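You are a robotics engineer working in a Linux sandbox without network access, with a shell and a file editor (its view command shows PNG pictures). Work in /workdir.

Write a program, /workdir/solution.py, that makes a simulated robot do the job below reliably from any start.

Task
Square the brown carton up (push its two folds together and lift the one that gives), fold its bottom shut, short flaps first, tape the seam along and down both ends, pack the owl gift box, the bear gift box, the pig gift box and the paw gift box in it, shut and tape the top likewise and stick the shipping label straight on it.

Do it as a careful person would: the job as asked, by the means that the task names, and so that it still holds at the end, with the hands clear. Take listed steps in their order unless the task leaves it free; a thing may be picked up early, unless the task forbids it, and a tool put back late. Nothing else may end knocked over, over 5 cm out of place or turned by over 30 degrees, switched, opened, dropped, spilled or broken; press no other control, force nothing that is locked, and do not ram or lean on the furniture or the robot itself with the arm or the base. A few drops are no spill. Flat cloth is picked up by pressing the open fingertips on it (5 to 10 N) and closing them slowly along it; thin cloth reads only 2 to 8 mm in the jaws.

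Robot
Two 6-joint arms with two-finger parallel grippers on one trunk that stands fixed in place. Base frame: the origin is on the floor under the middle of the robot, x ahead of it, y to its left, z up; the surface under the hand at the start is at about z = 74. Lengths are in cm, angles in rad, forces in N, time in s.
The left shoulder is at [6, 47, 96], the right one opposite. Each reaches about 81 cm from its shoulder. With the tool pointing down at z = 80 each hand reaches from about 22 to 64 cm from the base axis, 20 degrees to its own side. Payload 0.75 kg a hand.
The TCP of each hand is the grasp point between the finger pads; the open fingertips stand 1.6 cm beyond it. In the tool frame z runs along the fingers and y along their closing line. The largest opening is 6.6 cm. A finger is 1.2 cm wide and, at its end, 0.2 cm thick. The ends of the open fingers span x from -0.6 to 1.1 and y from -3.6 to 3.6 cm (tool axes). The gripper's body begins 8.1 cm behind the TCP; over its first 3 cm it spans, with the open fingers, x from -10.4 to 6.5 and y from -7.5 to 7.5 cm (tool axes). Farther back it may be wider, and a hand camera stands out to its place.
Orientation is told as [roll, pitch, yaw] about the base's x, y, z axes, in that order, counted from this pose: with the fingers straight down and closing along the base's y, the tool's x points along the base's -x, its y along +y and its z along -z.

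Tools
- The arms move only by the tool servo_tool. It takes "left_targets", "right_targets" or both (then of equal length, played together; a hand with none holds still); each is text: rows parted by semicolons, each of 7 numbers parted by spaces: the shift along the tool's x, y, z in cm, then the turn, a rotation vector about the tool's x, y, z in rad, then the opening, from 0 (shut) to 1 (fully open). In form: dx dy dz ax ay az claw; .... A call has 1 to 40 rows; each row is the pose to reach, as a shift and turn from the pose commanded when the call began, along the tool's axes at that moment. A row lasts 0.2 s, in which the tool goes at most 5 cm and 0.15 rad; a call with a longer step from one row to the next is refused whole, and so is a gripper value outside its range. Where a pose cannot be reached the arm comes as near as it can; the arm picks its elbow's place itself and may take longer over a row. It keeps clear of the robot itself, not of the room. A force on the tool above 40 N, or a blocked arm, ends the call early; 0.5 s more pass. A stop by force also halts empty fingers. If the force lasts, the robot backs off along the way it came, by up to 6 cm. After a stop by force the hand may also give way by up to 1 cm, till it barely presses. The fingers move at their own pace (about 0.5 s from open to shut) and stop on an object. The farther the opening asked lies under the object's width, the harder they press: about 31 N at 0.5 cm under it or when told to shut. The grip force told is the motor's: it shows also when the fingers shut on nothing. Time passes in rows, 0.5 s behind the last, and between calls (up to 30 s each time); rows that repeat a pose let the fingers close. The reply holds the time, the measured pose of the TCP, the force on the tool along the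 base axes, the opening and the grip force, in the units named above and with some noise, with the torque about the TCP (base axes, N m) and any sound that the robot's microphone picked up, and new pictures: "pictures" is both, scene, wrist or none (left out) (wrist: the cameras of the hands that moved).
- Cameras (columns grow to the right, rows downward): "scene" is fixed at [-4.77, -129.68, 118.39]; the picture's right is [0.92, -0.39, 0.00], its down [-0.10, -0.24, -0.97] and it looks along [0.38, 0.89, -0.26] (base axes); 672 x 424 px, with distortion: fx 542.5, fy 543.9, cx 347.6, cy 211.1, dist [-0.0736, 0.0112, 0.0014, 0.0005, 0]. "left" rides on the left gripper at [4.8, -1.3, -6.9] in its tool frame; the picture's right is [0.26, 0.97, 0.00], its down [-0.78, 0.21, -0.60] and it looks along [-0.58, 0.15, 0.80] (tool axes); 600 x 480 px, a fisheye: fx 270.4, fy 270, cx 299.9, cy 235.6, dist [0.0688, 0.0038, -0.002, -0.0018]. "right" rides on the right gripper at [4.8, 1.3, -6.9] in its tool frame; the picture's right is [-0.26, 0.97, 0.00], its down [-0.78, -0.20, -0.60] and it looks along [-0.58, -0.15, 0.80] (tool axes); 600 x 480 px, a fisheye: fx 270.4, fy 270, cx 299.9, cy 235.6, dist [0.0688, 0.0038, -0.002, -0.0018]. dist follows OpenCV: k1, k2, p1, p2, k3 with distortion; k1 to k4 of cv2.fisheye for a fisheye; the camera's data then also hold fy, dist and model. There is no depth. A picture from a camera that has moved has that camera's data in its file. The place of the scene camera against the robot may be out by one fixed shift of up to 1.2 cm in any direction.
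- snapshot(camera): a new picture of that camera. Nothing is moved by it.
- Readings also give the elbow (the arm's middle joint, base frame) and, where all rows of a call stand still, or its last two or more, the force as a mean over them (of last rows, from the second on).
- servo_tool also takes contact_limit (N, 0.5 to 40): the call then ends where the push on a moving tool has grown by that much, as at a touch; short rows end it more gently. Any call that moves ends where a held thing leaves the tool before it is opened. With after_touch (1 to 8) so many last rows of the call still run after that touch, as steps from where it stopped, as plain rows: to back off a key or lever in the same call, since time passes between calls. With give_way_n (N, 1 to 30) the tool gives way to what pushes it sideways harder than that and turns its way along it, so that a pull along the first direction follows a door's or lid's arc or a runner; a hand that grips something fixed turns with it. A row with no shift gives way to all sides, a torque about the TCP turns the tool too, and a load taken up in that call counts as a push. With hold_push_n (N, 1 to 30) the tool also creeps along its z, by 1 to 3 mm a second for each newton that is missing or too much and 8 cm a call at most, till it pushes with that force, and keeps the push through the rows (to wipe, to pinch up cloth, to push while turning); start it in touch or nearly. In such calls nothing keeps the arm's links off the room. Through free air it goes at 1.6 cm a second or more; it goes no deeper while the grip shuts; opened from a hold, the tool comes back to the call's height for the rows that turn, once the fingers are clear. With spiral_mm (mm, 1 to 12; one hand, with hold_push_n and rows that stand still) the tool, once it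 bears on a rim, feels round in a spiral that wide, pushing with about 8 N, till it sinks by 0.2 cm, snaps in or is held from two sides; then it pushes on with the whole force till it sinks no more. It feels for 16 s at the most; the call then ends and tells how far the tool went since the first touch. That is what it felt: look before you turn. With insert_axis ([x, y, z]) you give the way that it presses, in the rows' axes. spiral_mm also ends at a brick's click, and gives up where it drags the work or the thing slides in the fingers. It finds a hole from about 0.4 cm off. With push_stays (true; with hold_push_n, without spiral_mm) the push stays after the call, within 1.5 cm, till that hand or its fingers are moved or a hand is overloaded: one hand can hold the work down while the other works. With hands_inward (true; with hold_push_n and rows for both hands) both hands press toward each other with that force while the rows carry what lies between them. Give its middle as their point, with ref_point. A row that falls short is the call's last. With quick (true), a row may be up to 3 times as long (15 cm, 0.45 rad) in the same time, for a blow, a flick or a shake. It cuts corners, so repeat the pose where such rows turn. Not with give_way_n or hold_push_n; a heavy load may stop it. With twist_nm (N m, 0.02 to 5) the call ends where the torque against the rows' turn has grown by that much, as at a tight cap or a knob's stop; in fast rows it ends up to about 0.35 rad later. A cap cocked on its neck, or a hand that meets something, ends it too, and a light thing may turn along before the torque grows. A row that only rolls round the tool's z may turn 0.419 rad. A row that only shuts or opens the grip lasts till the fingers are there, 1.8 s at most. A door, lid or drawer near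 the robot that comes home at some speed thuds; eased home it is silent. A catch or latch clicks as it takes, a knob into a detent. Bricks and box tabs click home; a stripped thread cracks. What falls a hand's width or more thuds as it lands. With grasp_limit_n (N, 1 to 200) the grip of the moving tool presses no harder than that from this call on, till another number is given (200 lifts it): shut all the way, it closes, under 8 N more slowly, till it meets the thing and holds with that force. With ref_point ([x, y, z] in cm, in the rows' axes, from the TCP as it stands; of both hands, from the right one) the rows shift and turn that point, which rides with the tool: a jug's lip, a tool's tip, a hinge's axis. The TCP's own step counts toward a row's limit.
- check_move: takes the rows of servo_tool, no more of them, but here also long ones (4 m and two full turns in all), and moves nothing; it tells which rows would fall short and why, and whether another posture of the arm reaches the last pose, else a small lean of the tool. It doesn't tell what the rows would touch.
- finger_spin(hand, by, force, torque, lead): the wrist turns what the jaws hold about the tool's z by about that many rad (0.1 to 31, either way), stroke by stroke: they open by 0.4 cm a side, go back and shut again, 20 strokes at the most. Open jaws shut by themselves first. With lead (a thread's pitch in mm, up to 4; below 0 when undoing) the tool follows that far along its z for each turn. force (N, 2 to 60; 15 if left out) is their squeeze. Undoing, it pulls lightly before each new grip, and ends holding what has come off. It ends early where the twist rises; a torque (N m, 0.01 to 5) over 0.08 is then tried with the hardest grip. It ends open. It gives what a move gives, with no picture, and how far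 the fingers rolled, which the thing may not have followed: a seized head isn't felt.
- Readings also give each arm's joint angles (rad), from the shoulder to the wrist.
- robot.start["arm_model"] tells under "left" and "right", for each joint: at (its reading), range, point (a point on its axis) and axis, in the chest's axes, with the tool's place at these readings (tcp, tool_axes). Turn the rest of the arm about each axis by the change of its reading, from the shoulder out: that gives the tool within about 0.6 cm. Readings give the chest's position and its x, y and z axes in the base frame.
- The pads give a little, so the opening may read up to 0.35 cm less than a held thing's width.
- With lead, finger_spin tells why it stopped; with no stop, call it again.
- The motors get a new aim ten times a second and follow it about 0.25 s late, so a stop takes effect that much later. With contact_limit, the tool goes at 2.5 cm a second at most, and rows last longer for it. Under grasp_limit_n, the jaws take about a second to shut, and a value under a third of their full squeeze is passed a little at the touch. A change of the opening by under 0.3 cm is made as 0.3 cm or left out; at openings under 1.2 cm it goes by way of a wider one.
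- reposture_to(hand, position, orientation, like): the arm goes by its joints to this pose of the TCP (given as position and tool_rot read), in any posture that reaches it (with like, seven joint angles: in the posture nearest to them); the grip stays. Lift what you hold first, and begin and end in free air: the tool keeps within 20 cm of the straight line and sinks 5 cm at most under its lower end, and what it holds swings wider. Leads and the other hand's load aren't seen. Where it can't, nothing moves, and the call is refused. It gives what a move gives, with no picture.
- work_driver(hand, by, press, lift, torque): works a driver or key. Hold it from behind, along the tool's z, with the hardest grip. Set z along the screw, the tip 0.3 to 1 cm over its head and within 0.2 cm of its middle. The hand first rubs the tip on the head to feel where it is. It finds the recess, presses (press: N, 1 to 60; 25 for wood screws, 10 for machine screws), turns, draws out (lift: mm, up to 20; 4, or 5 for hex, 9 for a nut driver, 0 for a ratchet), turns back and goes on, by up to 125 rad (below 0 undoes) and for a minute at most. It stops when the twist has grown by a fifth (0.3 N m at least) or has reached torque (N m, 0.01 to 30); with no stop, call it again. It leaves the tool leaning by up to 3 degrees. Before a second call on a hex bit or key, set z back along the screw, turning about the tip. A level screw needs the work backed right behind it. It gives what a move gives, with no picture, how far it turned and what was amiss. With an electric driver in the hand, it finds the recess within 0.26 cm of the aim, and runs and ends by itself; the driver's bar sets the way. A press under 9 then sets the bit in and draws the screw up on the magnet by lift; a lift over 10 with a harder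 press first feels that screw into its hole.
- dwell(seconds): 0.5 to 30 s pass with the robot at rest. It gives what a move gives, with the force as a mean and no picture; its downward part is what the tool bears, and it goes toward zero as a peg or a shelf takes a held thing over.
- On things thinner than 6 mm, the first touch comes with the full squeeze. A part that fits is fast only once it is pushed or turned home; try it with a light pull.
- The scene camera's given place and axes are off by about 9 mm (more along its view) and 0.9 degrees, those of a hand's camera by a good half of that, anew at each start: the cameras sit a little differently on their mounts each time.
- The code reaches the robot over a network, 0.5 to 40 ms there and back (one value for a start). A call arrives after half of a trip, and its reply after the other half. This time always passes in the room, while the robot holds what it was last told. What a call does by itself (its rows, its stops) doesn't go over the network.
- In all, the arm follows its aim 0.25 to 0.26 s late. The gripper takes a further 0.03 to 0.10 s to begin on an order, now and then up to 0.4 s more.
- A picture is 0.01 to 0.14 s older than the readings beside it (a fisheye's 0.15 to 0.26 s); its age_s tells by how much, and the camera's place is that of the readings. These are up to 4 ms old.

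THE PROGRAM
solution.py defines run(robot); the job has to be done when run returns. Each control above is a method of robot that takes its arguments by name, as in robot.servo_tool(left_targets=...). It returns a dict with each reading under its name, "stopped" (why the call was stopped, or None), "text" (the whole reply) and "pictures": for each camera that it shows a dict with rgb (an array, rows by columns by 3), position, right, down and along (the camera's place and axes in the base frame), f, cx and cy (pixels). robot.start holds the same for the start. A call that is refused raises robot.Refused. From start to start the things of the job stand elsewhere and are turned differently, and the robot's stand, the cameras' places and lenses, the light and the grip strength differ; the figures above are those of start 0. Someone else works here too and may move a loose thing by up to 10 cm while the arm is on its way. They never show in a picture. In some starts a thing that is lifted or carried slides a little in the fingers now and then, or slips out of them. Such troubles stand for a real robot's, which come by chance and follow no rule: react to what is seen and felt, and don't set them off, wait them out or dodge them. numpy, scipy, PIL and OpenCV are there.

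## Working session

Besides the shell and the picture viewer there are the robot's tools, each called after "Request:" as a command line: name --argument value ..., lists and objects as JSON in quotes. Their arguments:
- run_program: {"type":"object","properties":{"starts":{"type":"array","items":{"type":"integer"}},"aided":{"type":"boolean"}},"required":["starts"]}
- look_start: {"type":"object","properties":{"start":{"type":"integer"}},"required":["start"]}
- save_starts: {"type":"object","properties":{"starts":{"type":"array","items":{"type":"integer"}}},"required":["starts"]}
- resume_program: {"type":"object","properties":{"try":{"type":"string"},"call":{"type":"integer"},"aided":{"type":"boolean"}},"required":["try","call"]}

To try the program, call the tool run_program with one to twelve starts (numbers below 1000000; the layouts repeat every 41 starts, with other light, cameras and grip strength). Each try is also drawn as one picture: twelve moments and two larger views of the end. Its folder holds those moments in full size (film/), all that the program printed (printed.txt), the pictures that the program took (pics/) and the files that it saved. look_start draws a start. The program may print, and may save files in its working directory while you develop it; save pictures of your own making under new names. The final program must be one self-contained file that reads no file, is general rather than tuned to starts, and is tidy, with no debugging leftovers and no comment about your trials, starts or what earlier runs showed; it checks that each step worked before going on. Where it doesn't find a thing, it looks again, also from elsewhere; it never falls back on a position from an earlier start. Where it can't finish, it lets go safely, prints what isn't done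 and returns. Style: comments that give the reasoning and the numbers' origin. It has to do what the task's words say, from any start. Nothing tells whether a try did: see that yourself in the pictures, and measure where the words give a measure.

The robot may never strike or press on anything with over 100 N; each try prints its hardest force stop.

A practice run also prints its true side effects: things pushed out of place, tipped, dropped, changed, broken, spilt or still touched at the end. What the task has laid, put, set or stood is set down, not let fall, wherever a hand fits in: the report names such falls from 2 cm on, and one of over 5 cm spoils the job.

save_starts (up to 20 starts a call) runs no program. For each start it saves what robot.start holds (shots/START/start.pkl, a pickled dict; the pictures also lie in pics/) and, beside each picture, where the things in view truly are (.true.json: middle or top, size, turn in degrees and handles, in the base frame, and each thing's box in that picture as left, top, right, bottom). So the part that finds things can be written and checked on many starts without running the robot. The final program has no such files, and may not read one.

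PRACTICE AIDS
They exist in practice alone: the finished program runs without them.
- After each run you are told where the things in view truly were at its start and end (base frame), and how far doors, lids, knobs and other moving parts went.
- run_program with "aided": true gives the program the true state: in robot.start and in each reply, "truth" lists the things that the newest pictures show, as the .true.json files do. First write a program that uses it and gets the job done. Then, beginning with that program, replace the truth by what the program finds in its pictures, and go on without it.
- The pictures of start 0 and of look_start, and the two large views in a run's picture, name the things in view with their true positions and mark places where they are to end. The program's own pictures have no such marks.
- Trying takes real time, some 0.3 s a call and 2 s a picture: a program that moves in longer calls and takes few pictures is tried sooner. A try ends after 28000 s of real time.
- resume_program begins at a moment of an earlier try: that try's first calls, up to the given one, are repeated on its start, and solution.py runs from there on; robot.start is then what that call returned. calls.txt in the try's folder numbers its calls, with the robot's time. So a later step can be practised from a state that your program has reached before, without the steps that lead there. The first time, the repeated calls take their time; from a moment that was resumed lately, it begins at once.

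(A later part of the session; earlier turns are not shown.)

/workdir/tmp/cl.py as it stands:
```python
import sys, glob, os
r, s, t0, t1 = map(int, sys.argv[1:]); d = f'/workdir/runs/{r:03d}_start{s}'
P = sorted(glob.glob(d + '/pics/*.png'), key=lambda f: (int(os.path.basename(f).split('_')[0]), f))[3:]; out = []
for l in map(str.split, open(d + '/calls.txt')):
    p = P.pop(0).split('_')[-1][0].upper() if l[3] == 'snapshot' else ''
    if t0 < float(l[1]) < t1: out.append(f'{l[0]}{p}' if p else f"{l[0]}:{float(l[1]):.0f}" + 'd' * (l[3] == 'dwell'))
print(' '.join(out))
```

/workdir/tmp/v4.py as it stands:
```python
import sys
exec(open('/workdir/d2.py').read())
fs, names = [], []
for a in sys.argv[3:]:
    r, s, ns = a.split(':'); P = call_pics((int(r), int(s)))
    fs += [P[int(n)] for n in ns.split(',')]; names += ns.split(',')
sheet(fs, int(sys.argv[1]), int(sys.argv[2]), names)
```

View /workdir/tmp/a.png

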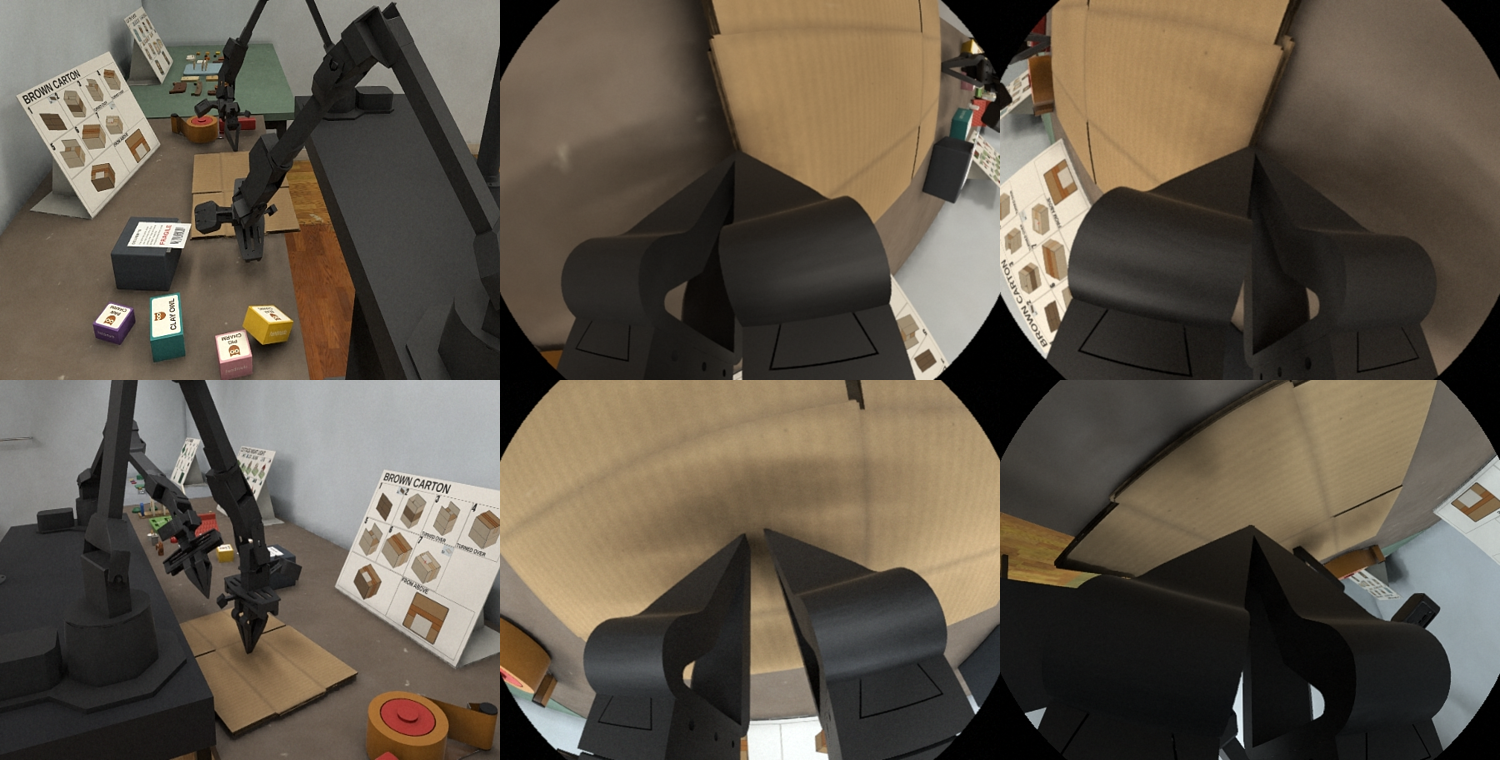

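```bash
cd /workdir && ls runs/144_start232/pics; python3 tmp/cl.py 143 232 60 135 | tail -c 400; python3 tmp/v4.py 5 330 143:232:88,98,104,110,114,119,126,130,136,144
```

```text
224_scene.json
224_scene.png
225_right.json
225_right.png
226_left.json
226_left.png
39:62 40:63d 41R 42:66 43:67d 44R 45:70 46:71d 47R 48:77 49:81 50:82d 51L 52:84 53:85d 54L 55:88 56:89d 57L 58:92 59:92d 60L 61:98 62:99d 63L 64:104 65:105d 66L 67:107 68:108d 69L 70:111 71:112d 72L 73:116 74:117d 75LTraceback (most recent call last):
  File "/workdir/tmp/v4.py", line 6, in <module>
    fs += [P[int(n)] for n in ns.split(',')]; names += ns.split(',')
           ~^^^^^^^^
KeyError: 119
```

View /workdir/tmp/a.png

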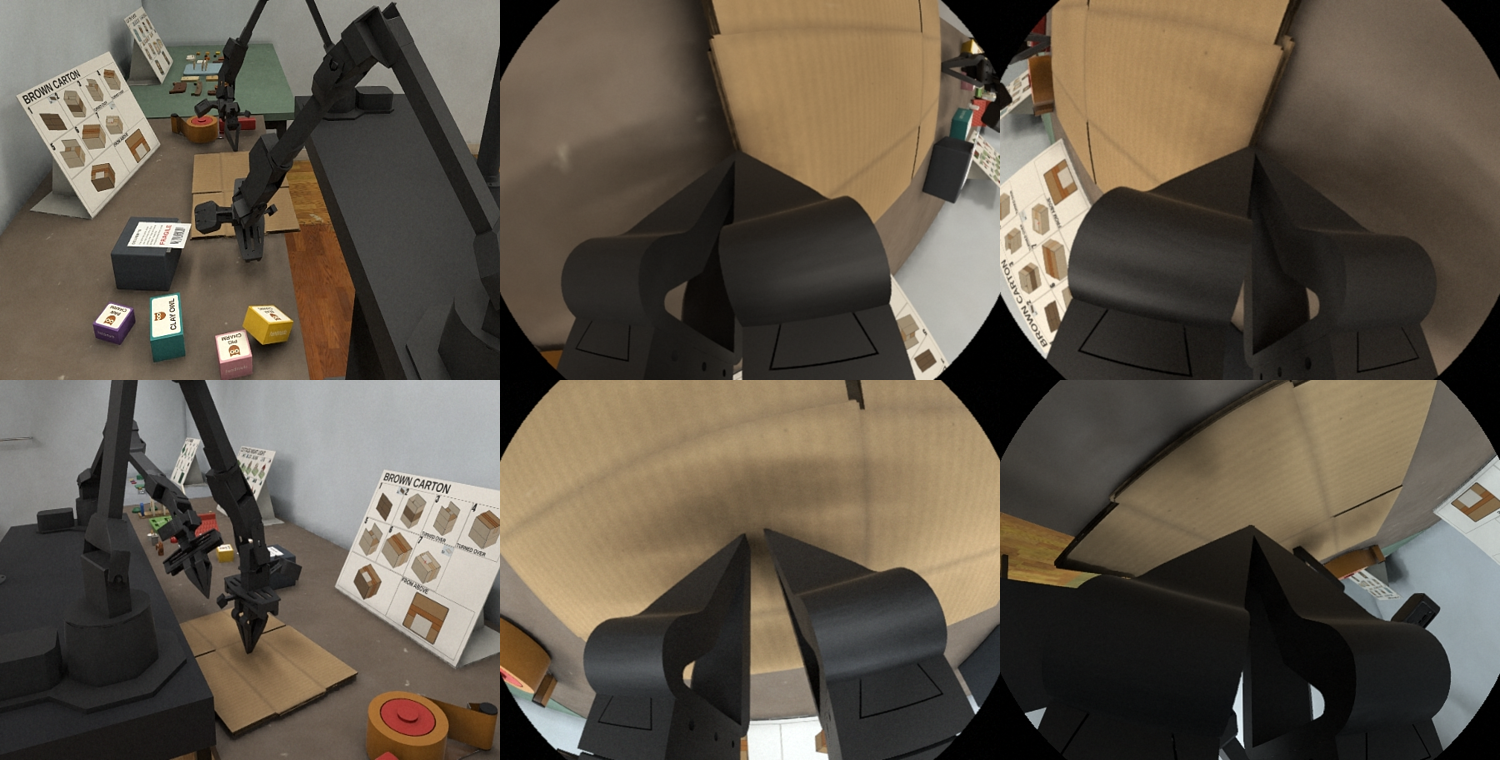

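```bash
cd /workdir && cat tmp/v4.py; python3 tmp/v4.py 5 330 143:232:88,104,120,136,130,95,111,127,144,182
```

```text
import sys
exec(open('/workdir/d2.py').read())
fs, names = [], []
for a in sys.argv[3:]:
    r, s, ns = a.split(':'); P = call_pics((int(r), int(s)))
    fs += [P[int(n)] for n in ns.split(',')]; names += ns.split(',')
sheet(fs, int(sys.argv[1]), int(sys.argv[2]), names)
```

View /workdir/tmp/a.png

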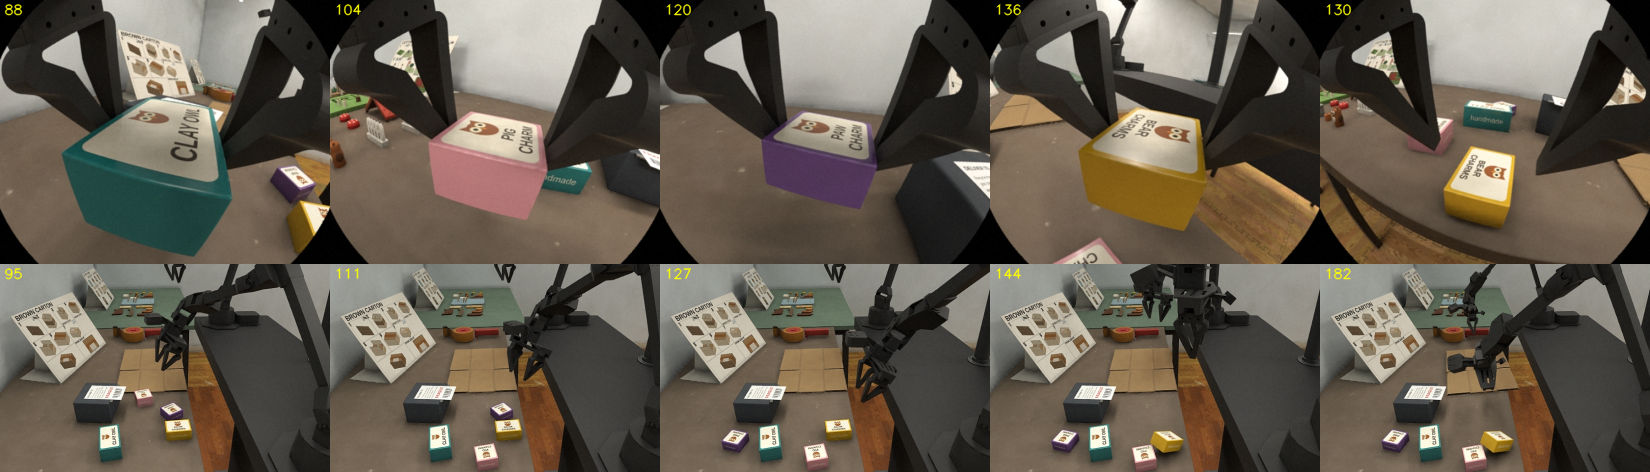

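```bash
cd /workdir && sed -n 1,175p p/60_eyes.py
```

```text
# ---- Finding things

# The bounds of each thing's colour less the table's, measured under many lights.
WHITE = (-0.26, 0.0, 0.3), (0.02, 0.22, 9)
PAINTS = {'carton': ((-0.1, -0.9, -1.5), (0.45, -0.09, 1)), 'gun': ((0.42, -0.2, -2), (9, 0.3, 1)),
          'feeder': WHITE, 'label': WHITE,
          'owl': ((-9, 0.0, -2), (-0.27, 0.22, 1)), 'bear': ((-0.2, -9, -1), (0.16, -0.29, 1)),
          'pig': ((0.05, 0.07, -0.6), (0.36, 0.2, 1)), 'paw': ((-0.08, 0.22, -1.2), (0.3, 9, 1))}

# How far off a thing may be: shifts and turns, and for a carton also its skew and its four flaps.
ON_TABLE = vec(1.2, 1.2, 0.03, 0.1, 0.1, 6)
ASKEW = vec(1.2, 1.2, 1, 2.5, 2.5, 6)  # as it seems before the robot is calibrated
STANDING = vec(1.2, 1.2, 0.15, 0.7, 0.7, 5, 3, 12, 12, 12, 12)
LYING = vec(1.5, 2.5, 0.3, 0.2, 0.2, 6, 8, 3, 3, 3, 3)
IN_HAND = vec(0.4, 0.15, 0.4, 1.5, 7, 1.5)
ROLLING = vec(0.4, 1.0, 0.8, 1.5, 2.5, 2.5)  # the gun, about its roller
# How far off the robot may be: a camera on its mount, each joint's zero and the arm's foot; and
# what the joints' play adds to that in any one picture.
MOUNT = {'scene': vec(0.7, 0.7, 1.1, 0.7, 0.7, 0.7), **dict.fromkeys(SIDES, vec(0.3, 0.3, 0.4, 0.4, 0.4, 0.4))}
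FAULTS = vec(1.2, 1.2, 1.2, 3, 2, 2, 0.6, 0.6, 0.6)
PLAY = {'scene': vec(0.15, 0.15, 0.15, 0.06, 0.06, 0.06), **dict.fromkeys(SIDES, vec(0.15, 0.15, 0.15, 0.3, 0.3, 0.3))}

Guess = namedtuple('Guess', 'merit thing')  # a merit of 1 is what a right guess usually has


def best_of(*guesses):
    return max(guesses, key=lambda guess: guess.merit)


def shown(view, mask, thing, poses, scale=1.0):
    """For each pose, the share of the thing's painted parts that lies on the mask. What can't be
    seen counts a third."""
    points = np.vstack([apply(part.pose, part.half * lattice(
        *(np.linspace(-0.8, 0.8, int(1.2 + np.sqrt(1.5 * h))) for h in part.half))) for part in thing.painted])
    points = points.mean(0) + scale * (points - points.mean(0))
    return view.sample(np.where(view.clear, mask - 1 / 3, 0), view.project(apply(poses, points))).mean(-1) + 1 / 3


def expected(thing):
    """The thing as it should be, and how far from that it may be."""
    if not isinstance(thing, Carton):
        return thing, ON_TABLE if thing.upright else ASKEW
    if not thing.upright:
        return thing, LYING
    thing = thing.put_at(thing)
    if thing.flaps[list(LONG)].min() > 80:
        return thing.with_flaps(SHORT + LONG, 90), np.r_[STANDING[:7], np.ones(4)]
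    return thing, STANDING


def around(thing, distance, angle):
    x, y, _ = thing.middle[:, None] + np.arange(-distance, distance + 1)
    return x, y, np.arange(-angle, angle + 1, 10)


def colour_matches(view, mask, thing, xs, ys, turns):
    """Poses near patches of the thing's colour, and how well each matches: a patch should fill
    the thing's shape, but not the shape enlarged."""
    middle = thing.middle
    spots = lattice(xs, ys, [middle[2]])
    spots = spots[view.sample(ndimage.maximum_filter(mask, 15), view.project(spots)) > 0.5]
    poses = (at(*spots.T)[:, None] @ rz(turns) @ at(*-middle) @ thing.pose).reshape(-1, 4, 4)
    return poses, np.concatenate([2 * shown(view, mask, thing, some) - shown(view, mask, thing, some, 1.5)
                                  for some in np.array_split(poses, len(poses) // 9000 + 1)])


def likely_poses(poses, scores):
    """The best few that aren't alike."""
    for _ in range(8):
        if scores.max(initial=0) > 0.5:
            best = poses[scores.argmax()]
            scores[(norm(place(poses) - place(best)) < 5) & (np.abs(wrap(yaw(poses) - yaw(best))) < 19)] = 0
            yield best


class Eyes:
    def __init__(self, rig):
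        self.rig, self.scene = rig, rig.scene
        self.mounts = dict.fromkeys(MOUNT, np.zeros(6))
        self.views, self.casts = [], {}

    def view(self, camera):
        picture = self.rig.robot.snapshot(camera=camera)['pictures'][camera]
        view = View(camera, picture, np.vstack([hand.bulk() for hand in self.rig.hands.values()]))
        view.given, view.reading = view.pose, camera in SIDES and self.rig.hands[camera].reading
        view.pose = self.true_camera(view, {})
        return view

    def true_camera(self, view, changes):
        """Where a picture was taken from, by the calibration with these changes."""
        camera = view.camera
        pose = view.given @ from_steps(self.mounts[camera] + changes.get((camera, 'mount'), 0) + changes.get(view, 0))
        if camera not in SIDES:
            return pose
        faults = self.rig.hands[camera].faults + changes.get((camera, 'faults'), 0)
        return truly(camera, view.reading, faults) @ inv(view.reading) @ pose

    @lru_cache(maxsize=8)
    def mask(self, view, name):
        """The pixels of a thing's colour. A gift box is a white patch with a rim of its own colour;
        that and the label are filled in where they bear print."""
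        def painted(paint):
            return (cv2.inRange(view.colour, *PAINTS[paint] + self.casts[view.camera]) > 0) & view.clear

        own, white = painted(name), painted('label')
        mask = np.float32(own)
        if name not in ('carton', 'gun'):
            patches = ndimage.label(ndimage.binary_closing(own | white, iterations=2))[0]
            sizes, owns, whites = (np.bincount(patches.ravel(), np.ravel(part)) for part in (patches > 0, own, white))
            mask[:] = 0
            for patch in np.flatnonzero((sizes > 100) & (owns > 0.04 * sizes) & (whites > 0.1 * sizes)):
                hull = cv2.convexHull(cv2.findNonZero(np.uint8(patches == patch)))
                inside = cv2.fillConvexPoly(0 * mask, hull, 1)
                wider, rim = cv2.dilate(inside, None, iterations=3) > 0, inside > cv2.erode(inside, None, iterations=3)
                gift = max(GIFT_SIZES, key=lambda paint: painted(paint)[wider].sum())
                if name not in GIFT_SIZES or name == gift and own[rim].mean() > 0.07:
                    mask = np.maximum(mask, inside)
        return cv2.GaussianBlur(mask, (0, 0), 2)

    def tried(self, views, name, thing, doubt, frame=None):
        """How good a guess turns out, by its edges and its colour, and the thing as fitted.

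        Each picture's evidence is kept apart, so that it can be taken anew once the others have
        narrowed the search.
        """
        varied = partial(thing.varied, frame=at(*place(thing.pose)) if frame is None else frame)
        evidence, sight, match = {None: (np.diag(doubt ** -2.0), 0 * doubt)}, {}, {}
        for view in views + views * (len(views) > 1):
            evidence.pop(view, None)
            weight, pull = map(sum, zip(*evidence.values()))
            mean, spread, sight[view], match[view] = fit_outline(
                view, lambda values: (view.pose @ from_steps(values[:6]), varied(values[6:])),
                self.scene.blocks(name), np.r_[np.zeros(6), np.linalg.solve(weight, pull)],
                block_diag(np.diag(PLAY[view.camera] ** 2), inv(weight)), self.rig.random)
            if match[view] > 0.35:
                sure = inv(spread[6:, 6:])
                evidence[view] = sure - weight, sure @ mean[6:] - pull
        thing = varied(np.linalg.solve(*map(sum, zip(*evidence.values()))))
        seen = sum(sight.values())
        agreement = sum(sight[view] * match[view] for view in views) / max(seen, 0.4 + 0.5 * seen)
        colour = max(shown(view, self.mask(view, name), thing, thing.pose) for view in views)
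        return Guess(agreement / thing.CLEAR * min(0.7 + 0.5 * colour, 1), thing)

    def checked(self, views, name, thing, doubt):
        """Tries a guess, and for an open carton also what its flaps tell by themselves."""
        guess = self.tried(views, name, thing, doubt)
        other = swung(views, guess.thing, self.scene.blocks(name)) if doubt is STANDING else guess.thing
        return guess if other is guess.thing else best_of(guess, self.tried(views, name, other, doubt))

    def searched(self, view, name, thing, doubt, *grid):
        poses = likely_poses(*colour_matches(view, self.mask(view, name), thing, *grid))
        return best_of(Guess(0, thing), *(self.tried([view], name, thing.but(pose=pose), doubt) for pose in poses))

    def most_backed(self, name, guesses):
        """Two edges in one picture can mislead, so the colours in all the pictures have a say."""
        masks = {view: self.mask(view, name) for view in self.views}
        return max(guesses, key=lambda guess: guess.merit > 0.55 and guess.merit + sum(
            colour_matches(view, mask, guess.thing, *around(guess.thing, 6, 10))[1].max(initial=1 / 3)
            for view, mask in masks.items()) / 2)

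    def glance(self, name, *cameras, or_else=(), within=16):
        """Finds a thing anew from where the cameras are, also if someone has moved it. `or_else`
        are other shapes that it may have, such as the one it had before a step."""
        guises = [expected(thing) for thing in (self.scene.things[name], *or_else)]
        self.rig.wait(0.5)  # pictures are up to 0.3 s old
        views = [self.view(camera) for camera in cameras]
        for view, hand in itertools.product(views, self.rig.hands.values()):
            load = moved(hand.now, hand.load.bulk)
            view.clear &= ~view.covered_by(balls(load[:, :3], load[:, 3] + 0.5))
        guess, *others = (self.checked(views, name, *guise) for guise in guises)
        guess = best_of(guess, *(other._replace(merit=other.merit - 0.06) for other in others))
        for (thing, doubt), view in itertools.product(guises, views):
            if guess.merit < thing.SURE:
                alone = best_of(self.tried([view], name, thing, doubt),
                                self.searched(view, name, thing, doubt, *around(thing, within, thing.PERIOD / 2)))
```

```bash
cd /workdir && grep -n "^def \|^class \|    def " d2.py; sed -n '/^def eyes_after_survey/,/^def /p' d2.py; sed -n '/^def call_pics/,/^def /p' d2.py
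```

```text
5:def rdir(n=None):
7:def picture(f):
9:def load(f): return View(f[:-4].split('_')[-1], picture(f))
10:def shot(n):
15:def sheet(ims, cols=3, w=600, names=None, out='/workdir/tmp/a.png'):
35:def start_views(S):
38:def start_scene(n):
55:def draw(sc, extra=(), dots=None, k=2):
65:def overlay(v, pose, dashes, blocks=(), col=(0, 255, 0), k=1, im=None):
71:def pmap(f, xs):
74:def old_log(r):
82:def bare_bulk(reply): return np.vstack([Hand(s, reply).bulk() for s in SIDES])
84:def log_of(r):
91:def eyes_of(n):
93:def err(th, tr):
98:def show(v, *things, k=1, mask=None):
103:def thaw(x):
107:def job_at(r, k):
113:def surveyed(r):
121:def look_at(r, k, L=None):
128:def looks_sheet(r, ks, w=450, cols=4):
133:def trace(r, t0, t1, side=RIGHT, F=np.eye(4), P=np.eye(4)):
138:def film(r, t):
140:def legs(r, end='top', t0=0):
149:def freeze(x): return (type(x).__name__, {k: v for k, v in vars(x).items() if k != 'parts'}) if isinstance(x, Thing) else x
150:def dry_at(n, k):
155:def pics_of(r): return sorted(glob.glob(rdir(r) + '/pics/*.png'), key=lambda f: (int(os.path.basename(f).split('_')[0]), f))
156:def replay_survey(r, hook=None):
160:    def put(s, pose): h = rig.hands[s]; h.reading = pose; h.now = h.aim = truly(s, pose, h.faults)
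163:    def snapshot(camera):
171:def eyes_after_survey(r):
182:    def put(s, pose): h = rig.hands[s]; h.reading = pose; h.now = h.aim = truly(s, pose, h.faults)
183:    def at_pics(*ns, claw=1.0):
190:def told(c): return f'{place(c.pose).round(1)} {yaw(c.pose):.0f} skew {c.skew:.1f} flaps {c.flaps.round()}'
191:def call_pics(r):
194:def pic_no(r, *calls): P = call_pics(r); return [int(os.path.basename(P[c]).split('_')[0]) for c in calls]
def eyes_after_survey(r):
    f = f'/workdir/tmp/eyes{r[0]}_{r[1]}.pkl'
    if not os.path.exists(f):
        E = replay_survey(r)
        pickle.dump((E.mounts, E.casts, {s: h.faults for s, h in E.rig.hands.items()}, {k: freeze(v) for k, v in E.scene.things.items()}, E.scene.edge, E.scene.bare), open(f, 'wb'))
    S = shot(0)[0]; rig = Rig(SimpleNamespace(start=S), Scene()); E = Eyes(rig)
    mount = {s: inv(rig.hands[s].reading) @ View(s, S['pictures'][s]).pose for s in SIDES}
    E.mounts, E.casts, faults, things, E.scene.edge, E.scene.bare = pickle.load(open(f, 'rb'))
    E.scene.things.update({k: thaw(v) for k, v in things.items()})
    for s in SIDES: rig.hands[s].faults = faults[s]
    rig.wait = lambda s: 0
    def put(s, pose): h = rig.hands[s]; h.reading = pose; h.now = h.aim = truly(s, pose, h.faults)
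    def at_pics(*ns, claw=1.0):
        fs = [glob.glob(f'{rdir(r)}/pics/{n:03d}_*.png')[0] for n in ns]; F = {f[:-4].split('_')[-1]: f for f in fs}
        for s in SIDES: put(s, load(F[s]).pose @ inv(mount[s]) if s in F else REST[s]); rig.hands[s].claw = claw
        rig.robot.snapshot = lambda camera: {'pictures': {camera: picture(F[camera])}}
        return list(F)
    E.at_pics = at_pics
    return E
def told(c): return f'{place(c.pose).round(1)} {yaw(c.pose):.0f} skew {c.skew:.1f} flaps {c.flaps.round()}'
def call_pics(r):
    L = [l.split() for l in open(rdir(r) + '/calls.txt')]
    return dict(zip([int(l[0]) for l in L if l[3] == 'snapshot'], pics_of(r)[3:]))
def pic_no(r, *calls): P = call_pics(r); return [int(os.path.basename(P[c]).split('_')[0]) for c in calls]
```

```bash
cd /workdir && cmp solution.py final_143.py && echo same
```

```text
same
```

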